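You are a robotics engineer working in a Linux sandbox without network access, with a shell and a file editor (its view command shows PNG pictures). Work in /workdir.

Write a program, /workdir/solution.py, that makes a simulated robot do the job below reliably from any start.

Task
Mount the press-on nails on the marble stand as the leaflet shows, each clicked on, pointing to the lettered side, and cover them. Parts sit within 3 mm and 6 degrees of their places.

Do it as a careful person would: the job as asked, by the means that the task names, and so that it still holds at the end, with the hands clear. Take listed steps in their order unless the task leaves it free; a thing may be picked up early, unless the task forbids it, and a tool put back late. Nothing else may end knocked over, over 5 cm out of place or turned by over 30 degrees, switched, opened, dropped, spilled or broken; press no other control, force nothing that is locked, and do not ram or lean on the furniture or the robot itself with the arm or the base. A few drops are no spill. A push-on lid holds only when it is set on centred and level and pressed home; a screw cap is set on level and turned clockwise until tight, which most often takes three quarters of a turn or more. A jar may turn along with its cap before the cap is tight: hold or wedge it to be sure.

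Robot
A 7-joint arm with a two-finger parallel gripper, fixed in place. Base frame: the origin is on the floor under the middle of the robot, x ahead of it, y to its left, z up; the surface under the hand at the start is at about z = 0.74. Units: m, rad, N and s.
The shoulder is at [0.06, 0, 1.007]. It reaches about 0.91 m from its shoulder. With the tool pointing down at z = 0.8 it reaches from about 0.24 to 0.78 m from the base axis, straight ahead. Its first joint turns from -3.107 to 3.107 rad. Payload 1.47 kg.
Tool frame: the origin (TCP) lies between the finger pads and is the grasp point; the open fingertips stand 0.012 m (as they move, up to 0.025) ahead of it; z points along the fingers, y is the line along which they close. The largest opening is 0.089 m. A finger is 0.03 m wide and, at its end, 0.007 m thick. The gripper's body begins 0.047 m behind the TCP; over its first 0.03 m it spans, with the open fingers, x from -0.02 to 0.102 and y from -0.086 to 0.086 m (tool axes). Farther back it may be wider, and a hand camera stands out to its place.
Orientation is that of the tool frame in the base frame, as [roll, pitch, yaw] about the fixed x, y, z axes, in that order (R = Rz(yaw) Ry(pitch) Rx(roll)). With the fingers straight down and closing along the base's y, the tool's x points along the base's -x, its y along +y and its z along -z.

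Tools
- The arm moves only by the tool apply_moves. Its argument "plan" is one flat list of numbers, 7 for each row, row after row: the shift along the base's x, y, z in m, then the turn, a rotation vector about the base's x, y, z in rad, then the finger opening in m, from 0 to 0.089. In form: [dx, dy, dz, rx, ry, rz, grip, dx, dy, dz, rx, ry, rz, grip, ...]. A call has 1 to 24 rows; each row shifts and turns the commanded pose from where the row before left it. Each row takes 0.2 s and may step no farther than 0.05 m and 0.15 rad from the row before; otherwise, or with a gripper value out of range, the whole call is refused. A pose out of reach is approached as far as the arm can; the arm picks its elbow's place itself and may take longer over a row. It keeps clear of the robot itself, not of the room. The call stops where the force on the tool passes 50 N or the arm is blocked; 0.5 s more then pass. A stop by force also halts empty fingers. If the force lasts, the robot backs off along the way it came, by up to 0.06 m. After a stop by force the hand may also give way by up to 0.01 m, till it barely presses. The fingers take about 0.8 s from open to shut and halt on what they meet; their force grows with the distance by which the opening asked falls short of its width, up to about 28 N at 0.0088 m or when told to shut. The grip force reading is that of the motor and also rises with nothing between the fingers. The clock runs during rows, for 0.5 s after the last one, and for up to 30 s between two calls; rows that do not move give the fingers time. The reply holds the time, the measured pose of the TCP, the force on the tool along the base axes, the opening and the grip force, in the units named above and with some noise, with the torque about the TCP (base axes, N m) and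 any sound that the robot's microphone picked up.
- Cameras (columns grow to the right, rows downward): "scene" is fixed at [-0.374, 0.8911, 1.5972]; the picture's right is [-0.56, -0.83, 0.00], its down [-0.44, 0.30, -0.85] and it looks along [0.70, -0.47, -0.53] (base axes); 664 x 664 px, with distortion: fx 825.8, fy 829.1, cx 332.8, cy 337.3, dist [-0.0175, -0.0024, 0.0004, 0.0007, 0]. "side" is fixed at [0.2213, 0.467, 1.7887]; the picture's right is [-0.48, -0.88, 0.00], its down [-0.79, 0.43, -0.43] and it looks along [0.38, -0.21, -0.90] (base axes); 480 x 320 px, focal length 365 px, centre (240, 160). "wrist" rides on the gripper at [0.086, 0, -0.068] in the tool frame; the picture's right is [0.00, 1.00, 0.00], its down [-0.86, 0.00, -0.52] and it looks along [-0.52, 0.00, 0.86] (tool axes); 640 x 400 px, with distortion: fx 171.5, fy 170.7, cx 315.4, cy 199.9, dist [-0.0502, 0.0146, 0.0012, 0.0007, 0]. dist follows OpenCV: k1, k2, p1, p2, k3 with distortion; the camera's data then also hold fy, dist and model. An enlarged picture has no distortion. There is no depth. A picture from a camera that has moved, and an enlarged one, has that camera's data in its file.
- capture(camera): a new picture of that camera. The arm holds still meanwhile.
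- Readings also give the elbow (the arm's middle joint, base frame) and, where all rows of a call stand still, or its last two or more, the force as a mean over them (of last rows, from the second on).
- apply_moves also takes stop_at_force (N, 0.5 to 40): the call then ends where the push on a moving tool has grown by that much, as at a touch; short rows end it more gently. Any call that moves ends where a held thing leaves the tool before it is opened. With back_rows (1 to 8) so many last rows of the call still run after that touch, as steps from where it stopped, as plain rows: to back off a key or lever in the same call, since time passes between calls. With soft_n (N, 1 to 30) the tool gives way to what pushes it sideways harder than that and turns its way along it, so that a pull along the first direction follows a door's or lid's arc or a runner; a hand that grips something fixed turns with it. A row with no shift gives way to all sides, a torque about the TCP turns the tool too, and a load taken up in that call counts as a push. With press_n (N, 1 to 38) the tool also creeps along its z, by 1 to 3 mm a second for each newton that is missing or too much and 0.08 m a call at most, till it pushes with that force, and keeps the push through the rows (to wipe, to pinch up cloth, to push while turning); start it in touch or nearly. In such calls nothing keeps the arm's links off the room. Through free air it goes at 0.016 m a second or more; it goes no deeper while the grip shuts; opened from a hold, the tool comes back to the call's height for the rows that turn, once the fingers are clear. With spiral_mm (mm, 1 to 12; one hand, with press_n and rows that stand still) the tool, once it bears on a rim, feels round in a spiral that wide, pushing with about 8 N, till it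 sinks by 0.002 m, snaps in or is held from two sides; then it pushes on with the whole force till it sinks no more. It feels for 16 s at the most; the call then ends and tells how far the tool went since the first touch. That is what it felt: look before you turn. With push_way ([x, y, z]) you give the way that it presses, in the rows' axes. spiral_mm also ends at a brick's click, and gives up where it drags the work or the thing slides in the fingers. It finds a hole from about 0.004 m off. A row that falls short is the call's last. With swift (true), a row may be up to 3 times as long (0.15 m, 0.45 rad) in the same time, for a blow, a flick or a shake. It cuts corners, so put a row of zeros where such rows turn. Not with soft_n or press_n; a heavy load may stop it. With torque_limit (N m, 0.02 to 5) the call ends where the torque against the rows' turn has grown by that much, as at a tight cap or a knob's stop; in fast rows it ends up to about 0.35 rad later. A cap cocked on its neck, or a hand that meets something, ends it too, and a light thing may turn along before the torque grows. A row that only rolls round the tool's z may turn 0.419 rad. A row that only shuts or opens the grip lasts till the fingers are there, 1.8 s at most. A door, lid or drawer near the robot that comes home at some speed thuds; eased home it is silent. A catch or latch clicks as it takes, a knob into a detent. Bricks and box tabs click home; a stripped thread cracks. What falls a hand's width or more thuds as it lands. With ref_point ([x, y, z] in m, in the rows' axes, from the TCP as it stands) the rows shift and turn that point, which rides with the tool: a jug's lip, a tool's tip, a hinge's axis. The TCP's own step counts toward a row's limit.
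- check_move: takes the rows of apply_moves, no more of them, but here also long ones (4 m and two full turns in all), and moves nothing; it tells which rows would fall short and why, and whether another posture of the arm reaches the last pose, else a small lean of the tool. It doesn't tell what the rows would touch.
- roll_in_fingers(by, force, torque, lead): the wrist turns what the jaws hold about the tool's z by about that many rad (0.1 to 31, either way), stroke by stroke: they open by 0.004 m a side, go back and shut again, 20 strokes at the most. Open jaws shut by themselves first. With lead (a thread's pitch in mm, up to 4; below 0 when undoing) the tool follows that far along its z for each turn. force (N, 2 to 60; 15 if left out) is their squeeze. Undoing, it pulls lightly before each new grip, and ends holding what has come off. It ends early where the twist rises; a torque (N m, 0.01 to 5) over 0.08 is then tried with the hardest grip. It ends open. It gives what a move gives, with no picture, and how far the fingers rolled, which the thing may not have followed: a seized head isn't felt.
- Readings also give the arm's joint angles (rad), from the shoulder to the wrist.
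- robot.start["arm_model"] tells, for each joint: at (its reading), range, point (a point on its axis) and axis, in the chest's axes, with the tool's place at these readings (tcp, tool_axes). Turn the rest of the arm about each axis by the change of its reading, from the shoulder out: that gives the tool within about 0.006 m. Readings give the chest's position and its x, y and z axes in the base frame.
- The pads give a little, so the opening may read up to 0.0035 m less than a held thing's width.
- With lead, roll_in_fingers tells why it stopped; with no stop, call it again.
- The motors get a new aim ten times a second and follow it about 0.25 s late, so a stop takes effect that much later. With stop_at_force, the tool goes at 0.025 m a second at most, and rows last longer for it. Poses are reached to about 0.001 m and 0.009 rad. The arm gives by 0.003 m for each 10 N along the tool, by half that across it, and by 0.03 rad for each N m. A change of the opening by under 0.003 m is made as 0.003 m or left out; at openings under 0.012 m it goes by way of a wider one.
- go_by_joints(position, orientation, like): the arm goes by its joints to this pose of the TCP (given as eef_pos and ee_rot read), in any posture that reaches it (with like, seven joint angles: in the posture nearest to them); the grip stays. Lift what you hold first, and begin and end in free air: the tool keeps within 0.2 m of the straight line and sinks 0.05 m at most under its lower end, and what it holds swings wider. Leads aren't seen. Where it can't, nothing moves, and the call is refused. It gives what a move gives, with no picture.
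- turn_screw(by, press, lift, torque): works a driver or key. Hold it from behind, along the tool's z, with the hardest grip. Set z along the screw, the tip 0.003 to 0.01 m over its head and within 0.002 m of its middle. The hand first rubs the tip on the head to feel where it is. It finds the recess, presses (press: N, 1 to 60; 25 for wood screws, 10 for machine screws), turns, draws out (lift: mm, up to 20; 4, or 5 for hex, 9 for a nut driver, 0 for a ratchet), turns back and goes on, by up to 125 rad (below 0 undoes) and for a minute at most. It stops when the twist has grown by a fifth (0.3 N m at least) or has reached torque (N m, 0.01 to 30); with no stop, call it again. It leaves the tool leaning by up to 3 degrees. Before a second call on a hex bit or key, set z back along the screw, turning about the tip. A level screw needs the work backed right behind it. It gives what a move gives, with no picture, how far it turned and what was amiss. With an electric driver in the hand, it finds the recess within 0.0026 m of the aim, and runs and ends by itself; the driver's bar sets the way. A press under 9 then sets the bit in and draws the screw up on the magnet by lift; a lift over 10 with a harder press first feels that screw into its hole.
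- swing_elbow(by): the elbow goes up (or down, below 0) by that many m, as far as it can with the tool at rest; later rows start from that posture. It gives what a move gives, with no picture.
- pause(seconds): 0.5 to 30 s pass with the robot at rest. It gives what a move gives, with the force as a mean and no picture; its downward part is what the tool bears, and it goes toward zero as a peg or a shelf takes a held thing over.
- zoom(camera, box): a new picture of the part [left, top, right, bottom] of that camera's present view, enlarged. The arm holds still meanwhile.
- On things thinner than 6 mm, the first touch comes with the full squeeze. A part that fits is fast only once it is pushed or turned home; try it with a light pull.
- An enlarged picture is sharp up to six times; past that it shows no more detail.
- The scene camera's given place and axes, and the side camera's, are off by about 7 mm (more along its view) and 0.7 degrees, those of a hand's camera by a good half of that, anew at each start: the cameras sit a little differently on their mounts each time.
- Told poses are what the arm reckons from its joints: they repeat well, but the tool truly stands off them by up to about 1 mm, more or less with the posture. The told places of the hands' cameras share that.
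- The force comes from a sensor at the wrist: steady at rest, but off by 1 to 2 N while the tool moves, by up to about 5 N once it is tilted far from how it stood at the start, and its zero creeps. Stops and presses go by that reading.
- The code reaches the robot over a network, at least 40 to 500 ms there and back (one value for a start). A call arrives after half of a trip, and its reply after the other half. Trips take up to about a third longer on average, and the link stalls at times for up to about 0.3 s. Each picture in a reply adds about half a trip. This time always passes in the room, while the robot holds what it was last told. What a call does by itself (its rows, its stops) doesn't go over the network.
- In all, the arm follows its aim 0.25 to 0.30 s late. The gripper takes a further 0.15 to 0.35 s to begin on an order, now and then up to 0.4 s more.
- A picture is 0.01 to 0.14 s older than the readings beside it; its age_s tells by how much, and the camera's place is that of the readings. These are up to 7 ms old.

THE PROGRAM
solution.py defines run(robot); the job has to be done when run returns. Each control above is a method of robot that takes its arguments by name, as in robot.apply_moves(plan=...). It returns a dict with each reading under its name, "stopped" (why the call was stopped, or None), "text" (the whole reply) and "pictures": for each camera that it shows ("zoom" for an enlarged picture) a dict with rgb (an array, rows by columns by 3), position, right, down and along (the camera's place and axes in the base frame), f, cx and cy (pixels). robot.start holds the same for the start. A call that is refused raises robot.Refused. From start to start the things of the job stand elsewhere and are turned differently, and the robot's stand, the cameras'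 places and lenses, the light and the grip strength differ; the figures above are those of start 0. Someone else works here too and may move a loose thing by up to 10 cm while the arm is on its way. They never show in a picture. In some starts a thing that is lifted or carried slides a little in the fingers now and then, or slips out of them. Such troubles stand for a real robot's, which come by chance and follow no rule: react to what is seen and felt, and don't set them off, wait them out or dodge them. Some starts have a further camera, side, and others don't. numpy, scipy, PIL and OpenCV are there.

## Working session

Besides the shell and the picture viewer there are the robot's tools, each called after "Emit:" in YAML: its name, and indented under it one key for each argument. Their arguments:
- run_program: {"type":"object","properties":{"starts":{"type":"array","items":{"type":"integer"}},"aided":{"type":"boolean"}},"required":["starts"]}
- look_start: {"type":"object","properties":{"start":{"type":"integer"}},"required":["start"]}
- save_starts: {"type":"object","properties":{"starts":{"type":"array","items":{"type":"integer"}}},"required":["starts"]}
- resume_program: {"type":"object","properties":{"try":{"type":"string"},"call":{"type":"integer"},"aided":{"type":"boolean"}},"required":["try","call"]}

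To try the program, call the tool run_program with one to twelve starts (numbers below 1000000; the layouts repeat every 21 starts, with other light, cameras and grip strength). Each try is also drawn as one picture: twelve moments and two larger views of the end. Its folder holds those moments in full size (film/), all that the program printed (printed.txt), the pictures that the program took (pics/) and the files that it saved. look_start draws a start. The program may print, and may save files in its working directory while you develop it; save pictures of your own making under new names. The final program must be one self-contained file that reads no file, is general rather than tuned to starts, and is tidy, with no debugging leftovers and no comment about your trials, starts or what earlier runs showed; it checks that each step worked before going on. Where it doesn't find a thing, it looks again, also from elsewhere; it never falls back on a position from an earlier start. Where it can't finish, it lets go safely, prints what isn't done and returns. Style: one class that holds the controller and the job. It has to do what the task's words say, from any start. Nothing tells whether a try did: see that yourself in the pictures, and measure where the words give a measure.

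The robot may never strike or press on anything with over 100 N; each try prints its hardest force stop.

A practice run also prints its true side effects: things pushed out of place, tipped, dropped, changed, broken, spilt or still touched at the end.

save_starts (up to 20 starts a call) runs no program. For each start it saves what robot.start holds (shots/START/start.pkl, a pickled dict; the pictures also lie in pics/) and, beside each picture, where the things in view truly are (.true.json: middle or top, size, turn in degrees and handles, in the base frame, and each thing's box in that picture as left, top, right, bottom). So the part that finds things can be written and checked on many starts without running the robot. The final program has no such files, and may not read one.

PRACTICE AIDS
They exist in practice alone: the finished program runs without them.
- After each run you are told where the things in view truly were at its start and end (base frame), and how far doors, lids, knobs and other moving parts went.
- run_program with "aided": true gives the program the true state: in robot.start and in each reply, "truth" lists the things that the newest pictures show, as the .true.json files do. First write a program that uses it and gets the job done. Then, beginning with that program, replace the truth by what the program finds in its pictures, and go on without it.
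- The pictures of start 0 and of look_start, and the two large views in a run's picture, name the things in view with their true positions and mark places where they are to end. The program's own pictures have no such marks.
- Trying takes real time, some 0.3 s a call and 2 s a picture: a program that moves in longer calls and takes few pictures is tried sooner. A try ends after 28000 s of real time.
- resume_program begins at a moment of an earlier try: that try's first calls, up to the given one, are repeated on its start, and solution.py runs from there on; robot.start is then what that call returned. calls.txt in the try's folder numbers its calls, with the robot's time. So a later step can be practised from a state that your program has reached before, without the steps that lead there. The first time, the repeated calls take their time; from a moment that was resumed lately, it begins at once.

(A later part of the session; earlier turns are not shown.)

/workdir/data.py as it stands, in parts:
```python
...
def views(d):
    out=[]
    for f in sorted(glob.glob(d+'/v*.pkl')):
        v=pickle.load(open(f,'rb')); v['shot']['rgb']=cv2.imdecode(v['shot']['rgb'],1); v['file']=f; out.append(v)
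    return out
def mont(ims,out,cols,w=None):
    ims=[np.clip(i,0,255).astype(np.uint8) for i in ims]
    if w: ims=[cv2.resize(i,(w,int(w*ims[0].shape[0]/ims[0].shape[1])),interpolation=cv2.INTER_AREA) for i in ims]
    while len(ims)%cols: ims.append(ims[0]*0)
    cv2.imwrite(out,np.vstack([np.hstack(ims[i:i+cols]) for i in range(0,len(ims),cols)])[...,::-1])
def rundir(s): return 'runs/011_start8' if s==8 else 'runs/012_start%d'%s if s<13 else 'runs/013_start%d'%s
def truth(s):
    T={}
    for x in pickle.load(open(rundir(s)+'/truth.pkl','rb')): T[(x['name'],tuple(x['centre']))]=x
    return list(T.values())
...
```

```bash
cd /workdir; cat src/e_survey.py src/f_grasp.py
```

```text
    # ---- The lie of the table

    def overhead(self, views, height, weights):
        """A map, seen from straight above, of the weights of the colours that pictures show at a height."""
        values = np.array([weights.get(name, 0) for name in COLOURS], np.float32)
        ground = np.dstack([MAP_GRID, np.full(MAP_GRID.shape[:2], self.table + height * MM)])
        total, count = np.zeros((2, *ground.shape[:2]), np.float32)
        for view in views:
            pixels = self.project(view, ground).astype(np.float32)
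            open_view = 1 - self.silhouette(view, self.fingers(view)).astype(np.float32)
            total += cv2.remap(values[self.classes(view)] * open_view, pixels, None, cv2.INTER_LINEAR)
            count += cv2.remap(open_view, pixels, None, cv2.INTER_LINEAR)
        return total / np.maximum(count, 1)

    def search_map(self, kind, chart, boxes, yaws):
        """Where a pattern of boxes (length, width, offset across, weight) matches a map best, and how well."""
        size = int(max(box[0] for box in boxes) * MM / MAP_STEP * 0.6) + 10
        padded = cv2.copyMakeBorder(chart, size, size, size, size, cv2.BORDER_CONSTANT)
        best = -np.inf, None
        for yaw in yaws:
            axes = turn((yaw - 90) * DEG * UP)
            stencil = np.zeros((2 * size + 1,) * 2, np.float32)
            for length, width, offset, weight in boxes:
                points = (cuboid(length, width, 0, 0) + (0, offset * MM, 0)) @ axes.T
                paint(stencil, points[:, :2] / MAP_STEP + size, weight)
            _, score, _, (column, row) = cv2.minMaxLoc(cv2.matchTemplate(padded, stencil / np.abs(stencil).sum(),
                                                                         cv2.TM_CCORR))
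            if score > best[0]:
                best = score, pose(kind, [*MAP_GRID[row, column], self.table], axes)
        return best

    @staticmethod
    def patches(chart, least):
        """The outlines of the patches of a map that cover at least so many square metres."""
        outlines = cv2.findContours((chart > 0.5).astype(np.uint8), cv2.RETR_EXTERNAL, cv2.CHAIN_APPROX_SIMPLE)[0]
        return [MAP_GRID[outline[:, 0, 1], outline[:, 0, 0]].astype(np.float32) for outline in outlines
                if cv2.contourArea(outline) * MAP_STEP ** 2 > least]

    def map_stand(self, views):
        """Finds the stand; its y axis points away from the lettered side, which faces the robot."""
        chart = self.overhead(views, MARBLE[3], {"white": 1, "dark": 1})
        score, stand = self.search_map("marble", chart, [(MARBLE[0] + 50, MARBLE[1] + 50, 0, -1), (*MARBLE[:2], 0, 1)],
                                       range(-90, 90, 4))
        if score < 0.25 or self.on_table(stand.place) < 0:
            raise Setback("the stand was not found")
        self.fit(stand, views, (8, 8, 0, 0, 0, 3), (10, 6))
        self.stand = pose("stand", stand.place, stand.axes)
        return score,self.fit(self.stand, views, (4, 4, 0, 0, 0, 2), (10, 8, 6, 4), calibrate=True)

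    def map_table(self, views):
        """Finds the table's edges and the large things that the hand has to keep clear of."""
        chart = cv2.morphologyEx(self.overhead(views, 0, {"table": 1, "mat": 1}), cv2.MORPH_OPEN, disc(9))
        self.table_top = cv2.convexHull(max(self.patches(chart, 0), key=cv2.contourArea))
        inside = paint(np.zeros(chart.shape, np.float32), (self.table_top[:, 0] - MAP_GRID[0, 0]) / MAP_STEP)
        self.clutter, self.boards = [], []
        for patch in self.patches(self.overhead(views, 0, {"cloth": 2}) * inside, 0.003):
            centre, (length, width), yaw = cv2.minAreaRect(patch)
            heap = pose("cloth", [*centre, self.table], turn(yaw * DEG * UP))
            self.clutter.append(self.solid(heap, length / MM, width / MM, 0, 85, 0.3 * min(length, width) / MM))
        chart = self.overhead(views, BOARD[3], {"wood": 1, "holder": 1}) * inside
        for _ in range(2):
            score, board = self.search_map("board", chart, [(BOARD[0] + 20, BOARD[1] + 20, 0, -1), (*BOARD[:2], 0, 1)],
                                           range(-90, 90, 4))
            if score > 0.45:
                board.score=score,self.fit(board, views, (6, 6, 0, 0, 0, 3), (8, 5, 4))
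                board.pegs = []
                self.boards.append(board)
                paint(chart, (corners(board)[0][:, :2] - MAP_GRID[0, 0]) / MAP_STEP, 0)
        chart = self.overhead(views, 0, {"white": 1, "dark": 1, "table": -1}) * inside
        score, self.leaflet = self.search_map("leaflet", chart, [(LEAFLET[0] + 60, 60, 0, -1), (LEAFLET[0], 30, 15, 1)],
                                              range(-45, 46, 3))
        return score,self.fit(self.leaflet, views, (10, 10, 0, 0, 0, 3), (10, 6, 4))

    # ---- Choosing a grasp

    @staticmethod
    def square_pinches(thing):
        """Ways to pinch a part between opposite faces, in its own frame, with the box that the pads have to miss."""
        def pinch(centre, line, width, depths, missed=None):
            return Record(centre=np.multiply(centre, MM), line=line, width=width * MM, skew=np.zeros(3), depths=depths,
                          missed=missed, cost=0.3 * bool(missed))

        x, y, z = np.eye(3)
        if thing.kind == "holder":
            lines = [level(yaw) for yaw in np.arange(0, 180, 20) * DEG] if tilt(thing) < 20 * DEG else [
                thing.axes.T @ unit(np.cross(thing.axes[:, 2], UP))]
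            return ([pinch((0, 0, 10.5), line, 19.7, (6, 4)) for line in lines]
                    + [pinch((0, 0, 36), line, 17.7, (8, 5), (24, 24, 0, 15, 12)) for line in lines])
        length, width = NAILS[thing.kind]
        return [pinch((-1.5, 0, 11), y, max(width, 12.5), (8, 6, 4)), pinch((1, 0, 11), y, max(width, 12.5), (2.5,)),
                pinch((0.08 * length, 0, 14.7), x, length, (7, 5, 4, 3.2, 2.5)),
                pinch((0, 0, 4.5), x, 12.5, (5, 3.5), (length, width + 2, 10, 18)), pinch((0, 0, 8.3), z, 16.8, (5, 4))]

    @staticmethod
    def skew_pinches(thing):
        """Pinches along any level line, between the outermost points, where friction holds them."""
        points, found = np.vstack(SHAPES[thing.kind]), []
        for yaw in np.arange(0, 180, 10) * DEG:
            line = thing.axes.T @ level(yaw)
            span = points @ line
            one, other = points[span > span.max() - 0.4 * MM], points[span < span.min() + 0.4 * MM]
            apart = np.linalg.norm(np.cross(one[:, None] - other, line), axis=2)
            i, j = np.unravel_index(apart.argmin(), apart.shape)
            if apart[i, j] < 0.55 * np.ptp(span):
                found.append(Record(centre=(one[i] + other[j]) / 2, line=line, width=np.ptp(span), missed=None,
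                                    skew=(one[i] - other[j]) / 2, depths=(5, 3.5, 2.2),
                                    cost=1 + 3 * apart[i, j] / np.ptp(span)))
        return found

    def upright_grasps(self, thing):
        """Grasps from straight above that fit the way in which a thing is set on the stand."""
        if tilt(thing) > 3 * DEG:
            return []
        if thing.kind == "holder":
            yaws, width, tips = np.arange(0, 360, 15) * DEG, 19.7 * MM, 9.5 * MM
        elif thing.kind == "cover":
            yaws, width, tips = [heading(thing.axes[:, 1])], 16 * MM, 69 * MM
        else:
            yaws, width, tips = [heading(-thing.axes[:, 0])], max(NAILS[thing.kind][1], 12.5) * MM, 3 * MM
        tcp = thing.place + (tips + fingertip(width)) * UP
        grasps = [Record(tcp=tcp, axes=hand_axes(yaw), width=width, opening=width + 2 * room, cost=cost, put=None,
                         centre=thing.place, line=None if thing.kind not in NAILS else thing.axes[:, 1])
                  for yaw in yaws for room, cost in ROOMS]
        return self.clear_grasps(thing, grasps)

    def clear_grasps(self, thing, grasps):
        """The grasps that the hand can come down to without brushing anything, at a cost for small gaps."""
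        floors, obstacles, kept = self.floors(), self.obstacles(thing), []
        for width, opening in {(grasp.width, grasp.opening) for grasp in grasps}:
            group = [grasp for grasp in grasps if (grasp.width, grasp.opening) == (width, opening)]
            tcp, axes = np.array([grasp.tcp for grasp in group]), np.array([grasp.axes for grasp in group])
            low = np.minimum(*(self.hand_clearance(tcp, axes, span, floors) for span in (width, opening)))
            good = np.flatnonzero(low > SKIN + 0.6 * MM)
            if len(good):
                gap = np.min([self.hand_clearance(tcp[good] + rise * UP, axes[good], opening, obstacles)
                              for rise in (0, 0.012, 0.025)], 0)
                for i, room in zip(good, gap):
                    group[i].cost += 250 * max(0, 8 * MM - room)
                    kept += [group[i]] * int(room > 1.8 * MM)
        return kept

    def turning_grasps(self, thing, pinches):
        """Grasps by which a part can be set down elsewhere, more upright if possible, each with the lean to do so."""
        points = np.vstack(corners(thing))[::3]
        ups = np.array([hand_axes(0, lean)[2] for lean in LEANS])
        grasps = []
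        for pinch in pinches:
            centre, line, width = thing.place + thing.axes @ pinch.centre, thing.axes @ pinch.line, pinch.width
            if abs(line[2]) > 0.45:
                continue
            if abs(line[2]) < 0.15:
                line = unit(line * (1, 1, 0))
            down = unit(line * line[2] - UP)
            group = []
            for side, lean in product((1, -1), LEANS):
                axes = turn(side * line * -lean) @ np.column_stack([np.cross(side * line, down), side * line, down])
                skew = np.abs(thing.axes @ pinch.skew @ axes)
                group += [Record(tcp=centre - axes @ (along * MM, 0, fingertip(width) - depth * MM - skew[2]), axes=axes,
                                 width=width, opening=width + 2 * room, centre=centre, line=line, frame=(side, lean),
                                 cost=pinch.cost + cost + 0.03 * abs(along) + 2.5 / depth + 3 * abs(line[2])
                                 + 0.4 * abs(lean))
                          for along, depth, (room, cost) in product((-11, -8, -4, 0, 4, 8, 11), pinch.depths, ROOMS)
                          if abs(along) + skew[0] / MM < 12 and (abs(along) in (0, 8) or tilt(thing) > 20 * DEG)]
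            group = self.clear_grasps(thing, group)
            if not group:
                continue
            tcp, axes = np.array([grasp.tcp for grasp in group]), np.array([grasp.axes for grasp in group])
            balls = self.hand_balls(width)
            lowest = (balls[:, :3] @ ups.T - balls[:, 3:] - 4 * MM * (balls[:, 3:] > 0.01)).min(0)
            under = (((points - tcp[:, None]) @ axes) @ ups.T).min(1)
            drop = np.maximum(0, under - lowest + 0.6 * MM)
            slant = np.arccos(np.clip((thing.axes[:, 2] @ axes) @ ups.T, -1, 1)) / DEG
            steep = np.abs((thing.axes[:, 0] @ axes) @ ups.T) * (thing.kind in NAILS)
            costs = np.where(slant < (22 if thing.kind in NAILS else 8), slant / 12,
                             np.where(slant < 110, 5 + np.abs(slant - 90) / 20, 8 + slant / 90))
            costs = costs + 5 * steep + 0.5 * drop / MM + 0.4 * np.abs(LEANS) + 1000 * (drop > 3 * MM)
            if pinch.missed:
                costs[self.hand_clearance(tcp, axes, width, [self.solid(thing, *pinch.missed)]) < 0] += 1000
            best = {}
            for grasp, row in zip(group, costs):
                grasp.cost, grasp.put = grasp.cost + row.min(), LEANS[row.argmin()]
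                if grasp.cost < getattr(best.get(grasp.frame), "cost", 1000):
                    best[grasp.frame] = grasp
            grasps += best.values()
        return grasps

    def choose(self, grasps, doubt):
        """The cheapest grasp that the arm reaches.  Doubt varies the choice after a failure."""
        for grasp in grasps:
            grasp.cost += doubt * self.chance.random()
        grasps = sorted(grasps, key=lambda grasp: grasp.cost)
        for first in range(0, len(grasps), 48):
            batch = grasps[first:first + 48]
            joints, effort = self.postures(np.array([grasp.tcp for grasp in batch]),
                                           np.array([grasp.axes for grasp in batch]))
            total = 0.3 * effort + [grasp.cost for grasp in batch]
            if np.isfinite(total.min()):
                grasp = batch[total.argmin()]
                grasp.joints = joints[total.argmin()]
                return grasp
        return None

    def plan(self, thing):
        doubt = 0.8 * min(self.failures[thing.kind], 4)
        direct = self.choose(self.upright_grasps(thing), doubt)
        if thing.kind == "cover" or direct and direct.cost < 1.6 + doubt:
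            return direct
        square = self.choose(self.turning_grasps(thing, self.square_pinches(thing)), doubt)
        if square and square.cost < 7.5 + doubt:
            return square
        skew = self.choose(self.turning_grasps(thing, self.skew_pinches(thing)), doubt)
        return min(filter(None, (square, skew)), key=lambda grasp: grasp.cost, default=None) or direct
```

```bash
cd /workdir; cat src/dev_collect.py data.py t10.py t6.py t9.py
```

```text
import pickle, time
class Dev(NailDisplay):
    n=0
    def view(self, shot, tcp, axes, opening):
        self.n+=1
        pickle.dump(dict(shot={k:(cv2.imencode('.png',v)[1] if k=='rgb' else v) for k,v in shot.items()},tcp=tcp,axes=axes,opening=opening,tag=self.tag),open('v%03d.pkl'%self.n,'wb'))
        return super().view(shot,tcp,axes,opening)
def run(robot):
    d=Dev(robot); truth={}
    def note(r):
        t=r.get('truth') or []
        for x in (t['things'] if isinstance(t,dict) else t): truth[(x['name'],tuple(x['centre']))]=x
        return r
    note(robot.start); z=robot.zoom; robot.zoom=lambda **k: note(z(**k))
    pickle.dump({k:v for k,v in robot.start.items()},open('start.pkl','wb'))
    d.tag='tile'; t0=time.time()
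    for v in d.tiles(): pass
    print('tiles',time.time()-t0)
    T=list(truth.values())
    for x in T:
        c=np.array(x['centre']); ax=turn((x.get('yaw',0)+180)*DEG*UP); n=x['name']; foot=np.r_[c[:2],.74]
        if 'stand' in n and 'marble' in n: d.stand=Record(axes=ax,place=foot)
        if 'cover' in n: d.cover=Record(axes=ax,place=foot)
        if 'board' in n: d.boards.append(Record(axes=ax,place=foot,pegs=[]))
        if 'press-on' in n or n=='nail tip holder': d.parts.append(Record(axes=np.eye(3),place=foot,fitted=False,kind='holder' if 'holder' in n else n.split()[0],c=c))
    for x in T:
        if 'leaflet' in x['name'] or 'instruction' in x['name']: d.clutter=[d.solid(Record(axes=turn(x['yaw']*DEG*UP),place=np.r_[x['centre'][:2],.74]),420,193,0,265)]
    assert d.clutter,[x['name'] for x in T]
    pickle.dump(list(truth.values()),open('truth.pkl','wb'))
    S=d.stand.place+.027*UP
    d.tag='leaflet'; P=d.clutter[0].centre+[-.03,0,-.04]; d.face(P,.42,(45,55),[0,.2,-.2],20*DEG); d.picture(P,.2)
    d.tag='cover'; P=d.cover.place+.04*UP; d.face(P,.24,(20,),[0,.2,-.2],15*DEG,d.cover); d.picture(P,.09); d.picture(P+.035*UP,.02)
    d.tag='stand'; d.face(S,.24,(15,),[np.pi/2,-np.pi/2],16*DEG); d.picture(S,.13)
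    for p in sorted(d.parts,key=lambda p:heading(p.place)):
        d.tag=(p.kind,p.c.tolist())
        try:
            d.face(p.c,.16,(30,45,58),own=p); d.picture(p.c,.03)
            for s in (1,-1):
                q=d.tcp+s*.06*d.axes[:,1]+.01*UP
                if d.hand_clearance(q[None],d.axes[None],d.grip,d.solids())[0]>.015 and d.inverse(q[None],d.axes[None],d.joints[None])[1][0]<.001: d.move(q); d.settle(); d.picture(p.c,.03); break
        except Setback as e: print(p.kind,p.c,e)
    pickle.dump(list(truth.values()),open('truth.pkl','wb'))
    print('all',time.time()-t0)
import numpy as np, cv2, pickle, glob, os
np.set_printoptions(suppress=True,linewidth=170,precision=4)
def views(d):
    out=[]
    for f in sorted(glob.glob(d+'/v*.pkl')):
        v=pickle.load(open(f,'rb')); v['shot']['rgb']=cv2.imdecode(v['shot']['rgb'],1); v['file']=f; out.append(v)
    return out
def mont(ims,out,cols,w=None):
    ims=[np.clip(i,0,255).astype(np.uint8) for i in ims]
    if w: ims=[cv2.resize(i,(w,int(w*ims[0].shape[0]/ims[0].shape[1])),interpolation=cv2.INTER_AREA) for i in ims]
    while len(ims)%cols: ims.append(ims[0]*0)
    cv2.imwrite(out,np.vstack([np.hstack(ims[i:i+cols]) for i in range(0,len(ims),cols)])[...,::-1])
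def rundir(s): return 'runs/011_start8' if s==8 else 'runs/012_start%d'%s if s<13 else 'runs/013_start%d'%s
def truth(s):
    T={}
    for x in pickle.load(open(rundir(s)+'/truth.pkl','rb')): T[(x['name'],tuple(x['centre']))]=x
    return list(T.values())
def src(*names):
    open('_m.py','w').write(''.join(open('src/'+n+'.py').read() for n in names)); import _m; return vars(_m)
class Rb: Refused=Exception
def job(g,s,d=None):
    d=d or rundir(s); r=Rb(); r.start=pickle.load(open(d+'/start.pkl','rb')); j=g['NailDisplay'](r); V=[]
    for v in views(d):
        w=j.view(v['shot'],v['tcp'],v['axes'],v['opening']); w.tag=v['tag']; V.append(w)
    return j,V
def balance(T):
    px=np.vstack([v.rgb[::6,::6].reshape(-1,3) for v in T]); L=np.log(px+4); a=L[:,0]-L[:,1]; b=L[:,2]-L[:,1]
    k=(a+b<-.06)&(a<.05)&(b<.1); m=np.median(np.c_[a,b][k],0); k=np.hypot(a-m[0],b-m[1])<.04
    tc=np.median(px[k]/px[k,1:2],0); return np.array([.91,1,.935])/tc
def ready(g,s):
    j,V=job(g,s); j.__dict__.update(pickle.load(open('st.pkl','rb'))[s]); return j,V
def kind_of(x): return 'holder' if x['name']=='nail tip holder' else x['name'].split()[0] if 'press-on' in x['name'] else 'cover' if 'cover' in x['name'] else None
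from data import *
import time,sys
g=src('a_head','b_motion','c_camera','d_vision','e_survey','f_grasp'); globals().update({k:v for k,v in g.items() if k[0]!='_'})
res=pickle.load(open('res.pkl','rb'))
def world(s):
    j,V=ready(g,s); tr=truth(s); by=lambda n:[x for x in tr if n in x['name']]
    mk=lambda k,x:pose(k,[*x['centre'][:2],.74],turn(x['yaw']*DEG*UP))
    j.cover=mk('cover',by('cover')[0]); j.stand=mk('stand',by('marble')[0]); j.boards=[mk('board',x) for x in by('board')]
    for b,x in zip(j.boards,by('board')): b.pegs=[(i*55,-12) for i in range(-2,3)] if 'nail tip' in x['name'] else []
    got={tuple(x['centre']):p for p,x in res[s]}
    for x in tr:
        k=kind_of(x)
        if k in(None,'cover'): continue
        if tuple(x['centre']) in got and x['tilt']>5: ax=got[tuple(x['centre'])].axes
        else: ax=turn(x['yaw']*DEG*UP)@turn([x['tilt']*DEG,0,0])@turn([0,0,np.pi/2*(k!='holder')]) if x['tilt']<5 or k=='holder' else turn((x['yaw']+90)*DEG*UP)@turn([x['tilt']*DEG,0,0])
        p=pose(k,x['centre'],ax); p.place-=ax@([0,0,.023] if k=='holder' else [.08*NAILS[k][0]*MM,0,.0083])
        P=np.vstack(corners(p)); p.place[2]-=(P[:,2]-j.floor(P)).min(); j.parts.append(p)
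    return j
def show(j,p,gr):
    if gr is None: return 'NONE'
    if gr.put is None: return 'ok' if gr.cost<.3 else 'ok%.1f'%gr.cost
    lean=np.arcsin(gr.axes[2,0]*-1)/DEG; c=(gr.centre-gr.tcp)@gr.axes; out=np.arccos(hand_axes(0,gr.put)[2]@(gr.axes.T@p.axes[:,2]))/DEG
    return 'w%.0f px%.0f d%.1f %d>%d t%d>%d c%.1f'%(gr.width*1e3,c[0]*1e3,(fingertip(gr.width)-c[2])*1e3,round(lean),round(gr.put/DEG),tilt(p)/DEG,out,gr.cost)
if __name__=='__main__':
  for s in ([int(a) for a in sys.argv[1:]] or range(20)):
    j=world(s); t0=time.time(); L=[]
    for p in j.things():
        r=show(j,p,j.plan(p))
        if r!='ok': L.append(p.kind[:4]+' '+r)
    print(s,' | '.join(L),'%.0fs'%(time.time()-t0),flush=True)
from data import *
import time,sys
g=src('a_head','b_motion','c_camera','d_vision','e_survey'); globals().update({k:v for k,v in g.items() if k[0]!='_'})
ims=[]; res={}
for s in ([int(a) for a in sys.argv[1:]] or range(20)):
    t0=time.time(); j,V=ready(g,s); G={}; res[s]=[]
    for v in V:
        if isinstance(v.tag,tuple): G.setdefault(str(v.tag),[]).append(v)
    line=[]
    for W in G.values():
        kind,c=W[0].tag; c=np.array(c)
        if len(W)<2: continue
        px=[]; kinds=[]
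        for v in W:
            S=[x for x in j.sightings(v,[j.leaflet]) if (x.kind=='holder')==(kind=='holder')]
            if not S: break
            x=min(S,key=lambda x:np.linalg.norm(j.project(v,x.place)-j.project(v,c))); px.append(j.project(v,x.place)); kinds.append(x.kind)
        if len(px)<2: line.append(kind+' UNSEEN'); ims+=[w.rgb[50:350,170:470] for w in W]; continue
        p=j.recognise(kind,x.place,W,[j.leaflet]); cen=p.place+p.axes@([0,0,.023] if kind=='holder' else [.08*NAILS[kind][0]*MM,0,.0083])
        x=min([x for x in truth(s) if kind_of(x)==kind],key=lambda x:np.linalg.norm(c-x['centre']))
        tilt=np.degrees(np.arccos(p.axes[2,2])); e=(cen-c)*1e3; res[s].append((p,x))
        if p.share<.67 or abs(tilt-x["tilt"])>4:
            line.append('%s%s %.2f t%d/%d %s'%(kind,'' if all(k==kind for k in kinds) else kinds,p.share,tilt,x['tilt'],e.round().astype(int)))
            for w in W:
                im=np.clip(w.rgb*j.balance,0,255).astype(np.uint8).copy()
                for u in j.outline(w,p)[1]: cv2.circle(im,tuple(np.round(u).astype(int).tolist()),1,(0,255,0),-1)
                im=cv2.getRectSubPix(im,(300,300),tuple(map(float,j.project(w,cen)))); cv2.putText(im,'%d %s'%(s,kind),(2,14),0,.5,(255,255,0)); ims.append(im)
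    print(s,len(res[s]),' | '.join(line),'%.1fs'%(time.time()-t0))
if len(res)==20: pickle.dump(res,open('res.pkl','wb'))
mont(ims[:24],'m.png',6)
from data import *
import time,sys
g=src('a_head','b_motion','c_camera','d_vision','e_survey'); globals().update({k:v for k,v in g.items() if k[0]!='_'})
ims=[]
for s in range(20):
    t0=time.time(); j,V=ready(g,s); C=[x for x in truth(s) if kind_of(x)=='cover'][0]; W=[v for v in V if v.tag=='cover']; L=[v for v in V if v.tag=='leaflet']
    c=j.recognise('cover',np.r_[C['centre'][:2],.815]+[.005,-.004,0],W[:1]+L,[j.leaflet]); z=c.place[2]-.74; sh0=c.share
    m=middle(c); c.place=np.r_[m[:2],.74]; c.axes=np.eye(3); j.fit(c,W,(3,3,0,0,0,0))
    sh=j.face_cover(c,W[:1]); y1=heading(c.axes[:,0])/DEG
    k=pose('cover',c.place,c.axes); s2=j.fit(k,W[1:],(2,2,0,0,0,3)); y2=heading(k.axes[:,0])/DEG
    print(s,'knob %.2f z%.1f'%(sh0,z*1e3),((c.place[:2]-C['centre'][:2])*1e3).round(1),'case %.2f'%sh,'yaw %.2f true %d'%(y1,C['yaw']),'oct %.2f %.2f'%(s2,y2-y1),'%.1fs'%(time.time()-t0))
    w=W[0]; im=np.clip(w.rgb*j.balance,0,255).astype(np.uint8).copy()
    for u in j.outline(w,pose('case',c.place,c.axes))[1][::4]: cv2.circle(im,tuple(np.round(u).astype(int).tolist()),1,(255,0,0),-1)
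    ims.append(im)
mont(ims[:6],'m.png',3)
```

View /workdir/start0/pics/000_scene.png

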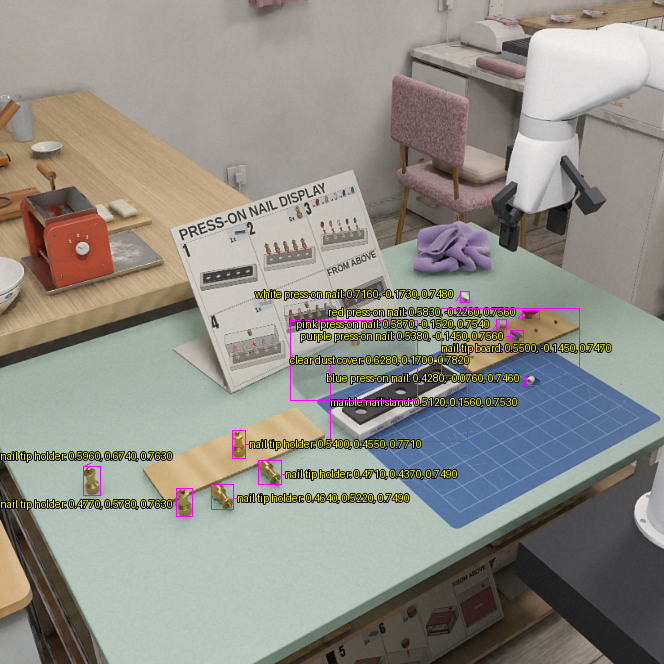

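```bash
cd /workdir; cat t4.py t5.py; ls runs; python3 -c "
from data import *
for x in truth(0): print({k:v for k,v in x.items() if k not in ('box',)})
" | cut -c1-220 | head -30
```

```text
from data import *
import time,sys
g=src('a_head','b_motion','c_camera','d_vision','e_survey'); globals().update({k:v for k,v in g.items() if k[0]!='_'})
def err(t,x): return '%5.1f %5.1f %5.1f'%(*((t.place[:2]-x['centre'][:2])*1e3),heading(t.axes[:,0])/DEG-x['yaw'])
st={}
for s in range(20):
    t0=time.time(); j,V=job(g,s); T=[v for v in V if v.tag=='tile']; j.set_balance(T); tr=truth(s); by=lambda n:[x for x in tr if n in x['name']]
    b=j.map_table(T); a=j.map_stand(T); e0=err(j.stand,by('marble')[0])
    q=j.fit(j.stand,[v for v in V if v.tag in('tile','stand','cover','leaflet')],(4,4,0,0,0,2),(8,6,4,4),calibrate=True)
    b=j.map_table(T)
    L=by('leaflet')[0]; d=(np.r_[L['centre'][:2],.74]-j.leaflet.place)@j.leaflet.axes*1e3
    print(s,'%.2f %.2f'%a,e0,'| %.2f'%q,err(j.stand,by('marble')[0]),(j.mount_error/np.repeat([MM,DEG],3)).round(1),'| %.2f'%b[1],d[:2].round(),'|',*['%.2f '%B.score[1]+err(B,min(by('board'),key=lambda x:np.linalg.norm(x['centre']-B.place))) for B in j.boards])
    st[s]={k:getattr(j,k) for k in 'balance dim table_top stand boards leaflet clutter mount_error'.split()}
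pickle.dump(st,open('st.pkl','wb'))
from data import *
import time,sys
g=src('a_head','b_motion','c_camera','d_vision','e_survey'); globals().update({k:v for k,v in g.items() if k[0]!='_'})
for s in range(20):
    t0=time.time(); j,V=ready(g,s); T=[v for v in V if v.tag=='tile']; tr=[x for x in truth(s) if kind_of(x)]
    C=[x for x in tr if kind_of(x)=='cover'][0]; j.cover=pose('cover',[*C['centre'][:2],.74],turn(C['yaw']*DEG*UP))
    S=[x for v in T for x in j.sightings(v,[j.leaflet,j.cover])]
    hit={i:[] for i in range(len(tr))}; false=[]
    for x in S:
        d=[np.linalg.norm(x.place[:2]-t['centre'][:2])+(1 if (kind_of(t)=='holder')!=(x.kind=='holder') else 0) for t in tr]; i=int(np.argmin(d))
        if d[i]<.02: hit[i].append((x.kind,int(x.area),int(d[i]*1e3)))
        else: false.append((x.kind,int(x.area),x.place[:2].round(2).tolist()))
    bad=[(kind_of(tr[i]),h) for i,h in hit.items() if kind_of(tr[i])!='cover' and not any(k[0]==kind_of(tr[i]) for k in h)]
    kn=[int(x.area) for v in T for x in j.sightings(v,[j.leaflet]) if x.kind=='holder' and np.linalg.norm(x.eye+(x.place-x.eye)*(x.eye[2]-.817)/(x.eye[2]-x.place[2])-j.cover.place-.077*UP)<.012]
    print(s,'missed',bad,'false',false,'knob',kn,'maxd',max(k[2] for h in hit.values() for k in h),'%.1fs'%(time.time()-t0))
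002_start1
003_start1
004_start2
005_start1
006_start1
007_start1
008_start1
009_start1
010_start1
010_start22
010_start43
011_start0
011_start8
012_start0
012_start1
012_start10
012_start11
012_start12
012_start2
012_start3
012_start4
012_start5
012_start6
012_start7
012_start9
013_start13
013_start14
013_start15
013_start16
013_start17
013_start18
013_start19
{'name': 'marble nail stand', 'centre': [0.512, 0.156, 0.753], 'size': [0.25, 0.08, 0.027], 'yaw': -86.0, 'tilt': 0, 'foot_top_z': [0.74, 0.767]}
{'name': 'nail tip holder', 'centre': [0.464, 0.522, 0.749], 'size': [0.02, 0.02, 0.046], 'yaw': 89.0, 'tilt': 92, 'foot_top_z': [0.735, 0.764]}
{'name': 'nail tip holder', 'centre': [0.477, 0.578, 0.763], 'size': [0.02, 0.02, 0.046], 'yaw': 12.0, 'tilt': 0, 'foot_top_z': [0.74, 0.786]}
{'name': 'nail tip holder', 'centre': [0.54, 0.455, 0.771], 'size': [0.02, 0.02, 0.046], 'yaw': -90.0, 'tilt': 0, 'foot_top_z': [0.748, 0.794]}
{'name': 'nail tip holder', 'centre': [0.596, 0.674, 0.763], 'size': [0.02, 0.02, 0.046], 'yaw': -117.0, 'tilt': 0, 'foot_top_z': [0.74, 0.786]}
{'name': 'nail tip holder', 'centre': [0.471, 0.437, 0.749], 'size': [0.02, 0.02, 0.046], 'yaw': -94.0, 'tilt': 92, 'foot_top_z': [0.735, 0.764]}
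{'name': 'clear dust cover', 'centre': [0.628, 0.17, 0.782], 'size': [0.228, 0.056, 0.084], 'yaw': -95.0, 'tilt': 0, 'foot_top_z': [0.74, 0.824]}
{'name': 'red press-on nail', 'centre': [0.583, -0.226, 0.756], 'size': [0.016, 0.033, 0.017], 'yaw': -26.0, 'tilt': 0, 'foot_top_z': [0.748, 0.765]}
{'name': 'pink press-on nail', 'centre': [0.587, -0.152, 0.754], 'size': [0.013, 0.03, 0.017], 'yaw': -87.0, 'tilt': 89, 'foot_top_z': [0.747, 0.761]}
{'name': 'white press-on nail', 'centre': [0.716, -0.173, 0.748], 'size': [0.014, 0.032, 0.017], 'yaw': -109.0, 'tilt': 0, 'foot_top_z': [0.74, 0.757]}
{'name': 'purple press-on nail', 'centre': [0.538, -0.145, 0.756], 'size': [0.013, 0.03, 0.017], 'yaw': -90.0, 'tilt': 0, 'foot_top_z': [0.748, 0.765]}
{'name': 'blue press-on nail', 'centre': [0.428, -0.076, 0.746], 'size': [0.012, 0.026, 0.017], 'yaw': 125.0, 'tilt': 94, 'foot_top_z': [0.739, 0.753]}
{'name': 'nail tip board', 'centre': [0.55, -0.145, 0.747], 'size': [0.28, 0.09, 0.015], 'yaw': -90.0, 'tilt': 0, 'foot_top_z': [0.74, 0.755]}
{'name': 'tip holder board', 'centre': [0.55, 0.455, 0.744], 'size': [0.28, 0.09, 0.008], 'yaw': -90.0, 'tilt': 0, 'foot_top_z': [0.74, 0.748]}
{'name': 'nail display leaflet', 'centre': [0.817, 0.191, 0.873], 'size': [0.42, 0.193, 0.265], 'yaw': -83.0, 'tilt': 0, 'foot_top_z': [0.74, 1.005]}
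{'name': 'purple towel', 'centre': [0.891, -0.29, 0.763], 'corners': [[0.875, -0.162, 0.753], [0.78, -0.307, 0.749], [0.963, -0.406, 0.746], [0.996, -0.39, 0.758]], 'top_z': 0.822, 'own_corners': [[0.895, -0.209, 0.743],
{'name': 'grille parts board', 'centre': [0.555, -0.15, 0.388], 'size': [0.27, 0.29, 0.026], 'yaw': -90.0, 'tilt': 0, 'foot_top_z': [0.375, 0.401]}
{'name': 'fan parts board', 'centre': [0.555, 0.46, 0.387], 'size': [0.27, 0.29, 0.024], 'yaw': -90.0, 'tilt': 0, 'foot_top_z': [0.375, 0.399]}
```

```bash
cd /workdir; cat e.py | head -80; tail -30 runs/010_start1/printed.txt; ls runs/010_start1 runs/010_start1/pics | head -60
```

```text
def trial(d,name,R,t,C,ydir,w,l1,px,l2,spot,yaw2):
    yaw=np.arctan2(ydir[1],ydir[0])-np.pi/2; R1=ori(yaw,D(l1)); c=t+R@C; h=c[2]-.7392
    side=.015-px*np.sign(l1) if l1 else 0
    dep=(h-.0006-side*abs(np.sin(D(l1))))/np.cos(D(l1))
    p=c+[0,0,.001]-R1@[px,0,tip(w)-dep]
    d.go(d.p+[0,0,.06]); d.jump(p+[0,0,.11],R1); d.go(grip=w+.008); d.go(p+[0,0,.03],R1); d.go(p+[0,0,.003],R1); d.mv([[0,0,-.001]]*10,stop_at_force=2)
    d.mv([[0,0,.0009]]); d.go(grip=0); tin=d.R.T@(c+[0,0,.001]-d.p); k=0; log=[]
    def pic():
        nonlocal k
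        d.shot(name+'_%d'%k,d.p+d.R@tin,.025); k+=1; log.append(d.w)
    pic(); d.mv([[0,0,.005]]*8); pic()
    for i in range(2): d.up(d.r.pause(seconds=10)); pic()
    R2=ori(yaw2,D(l2)); p2=np.r_[spot,d.p[2]+.01]; p0=d.p; R0=d.R; dr=Rot.from_matrix(R2@R0.T).as_rotvec()
    for f in (.25,.5,.75,1):
        d.go(p0+(p2-p0)*f,rv(dr*f)@R0,step=.01,rstep=.08); pic()
    print(name,log); d.go(d.p-[0,0,.03],step=.01); d.go(grip=.04)
def run(robot):
    d=Dev(robot); d.verbose=False
    R=Rot.from_euler('ZYX',[-155.15,-1.41,-136.83],degrees=True).as_matrix(); t=np.array([.4412,.1013,.7527]); C=np.array([.0024,0,.0147])
    trial(d,'p',R,t,C,R[:,0],.030,0,-.011,-47,[.40,0],D(-70))
    R=Rot.from_euler('ZYX',[175.5,91.9,0],degrees=True).as_matrix(); t=np.array([.506,.5012,.749])
    trial(d,'h',R,t,np.array([0,0,.036]),R[:,1],.020,-54,-.008,38,[.40,.15],D(-40))
p [0.03, 0.03, 0.03, 0.03, 0.03, 0.03, 0.03, 0.03]
h [0.018, 0.018, 0.018, 0.018, 0.018, 0.018, 0.018, 0.018]
runs/010_start1:
calls.txt
film
film.png
h_0.pkl
h_0.png
h_1.pkl
h_1.png
h_2.pkl
h_2.png
h_3.pkl
h_3.png
h_4.pkl
h_4.png
h_5.pkl
h_5.png
h_6.pkl
h_6.png
h_7.pkl
h_7.png
p_0.pkl
p_0.png
p_1.pkl
p_1.png
p_2.pkl
p_2.png
p_3.pkl
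p_3.png
p_4.pkl
p_4.png
p_5.pkl
p_5.png
p_6.pkl
p_6.png
p_7.pkl
p_7.png
pics
printed.txt
solution.py

runs/010_start1/pics:
000_scene.json
000_scene.png
000_side.json
000_side.png
000_wrist.json
000_wrist.png
011_zoom.json
011_zoom.png
013_zoom.json
013_zoom.png
017_zoom.json
017_zoom.png
020_zoom.json
020_zoom.png
022_zoom.json
022_zoom.png
025_zoom.json
025_zoom.png
027_zoom.json
```

```bash
cd /workdir; python3 -c "
from data import *
V=views(rundir(0))
mont([v['shot']['rgb'] for v in V[:12]],'m.png',3,500)
print([(v['tag'],v['shot']['rgb'].shape) for v in V[:12]])
"
```

```text
[('tile', (397, 640, 3)), ('tile', (397, 640, 3)), ('tile', (397, 640, 3)), ('tile', (397, 640, 3)), ('tile', (397, 640, 3)), ('tile', (397, 640, 3)), ('tile', (397, 640, 3)), ('leaflet', (397, 640, 3)), ('cover', (397, 640, 3)), ('cover', (397, 640, 3)), ('stand', (397, 640, 3)), (('red', [0.583, -0.226, 0.756]), (397, 640, 3))]
```

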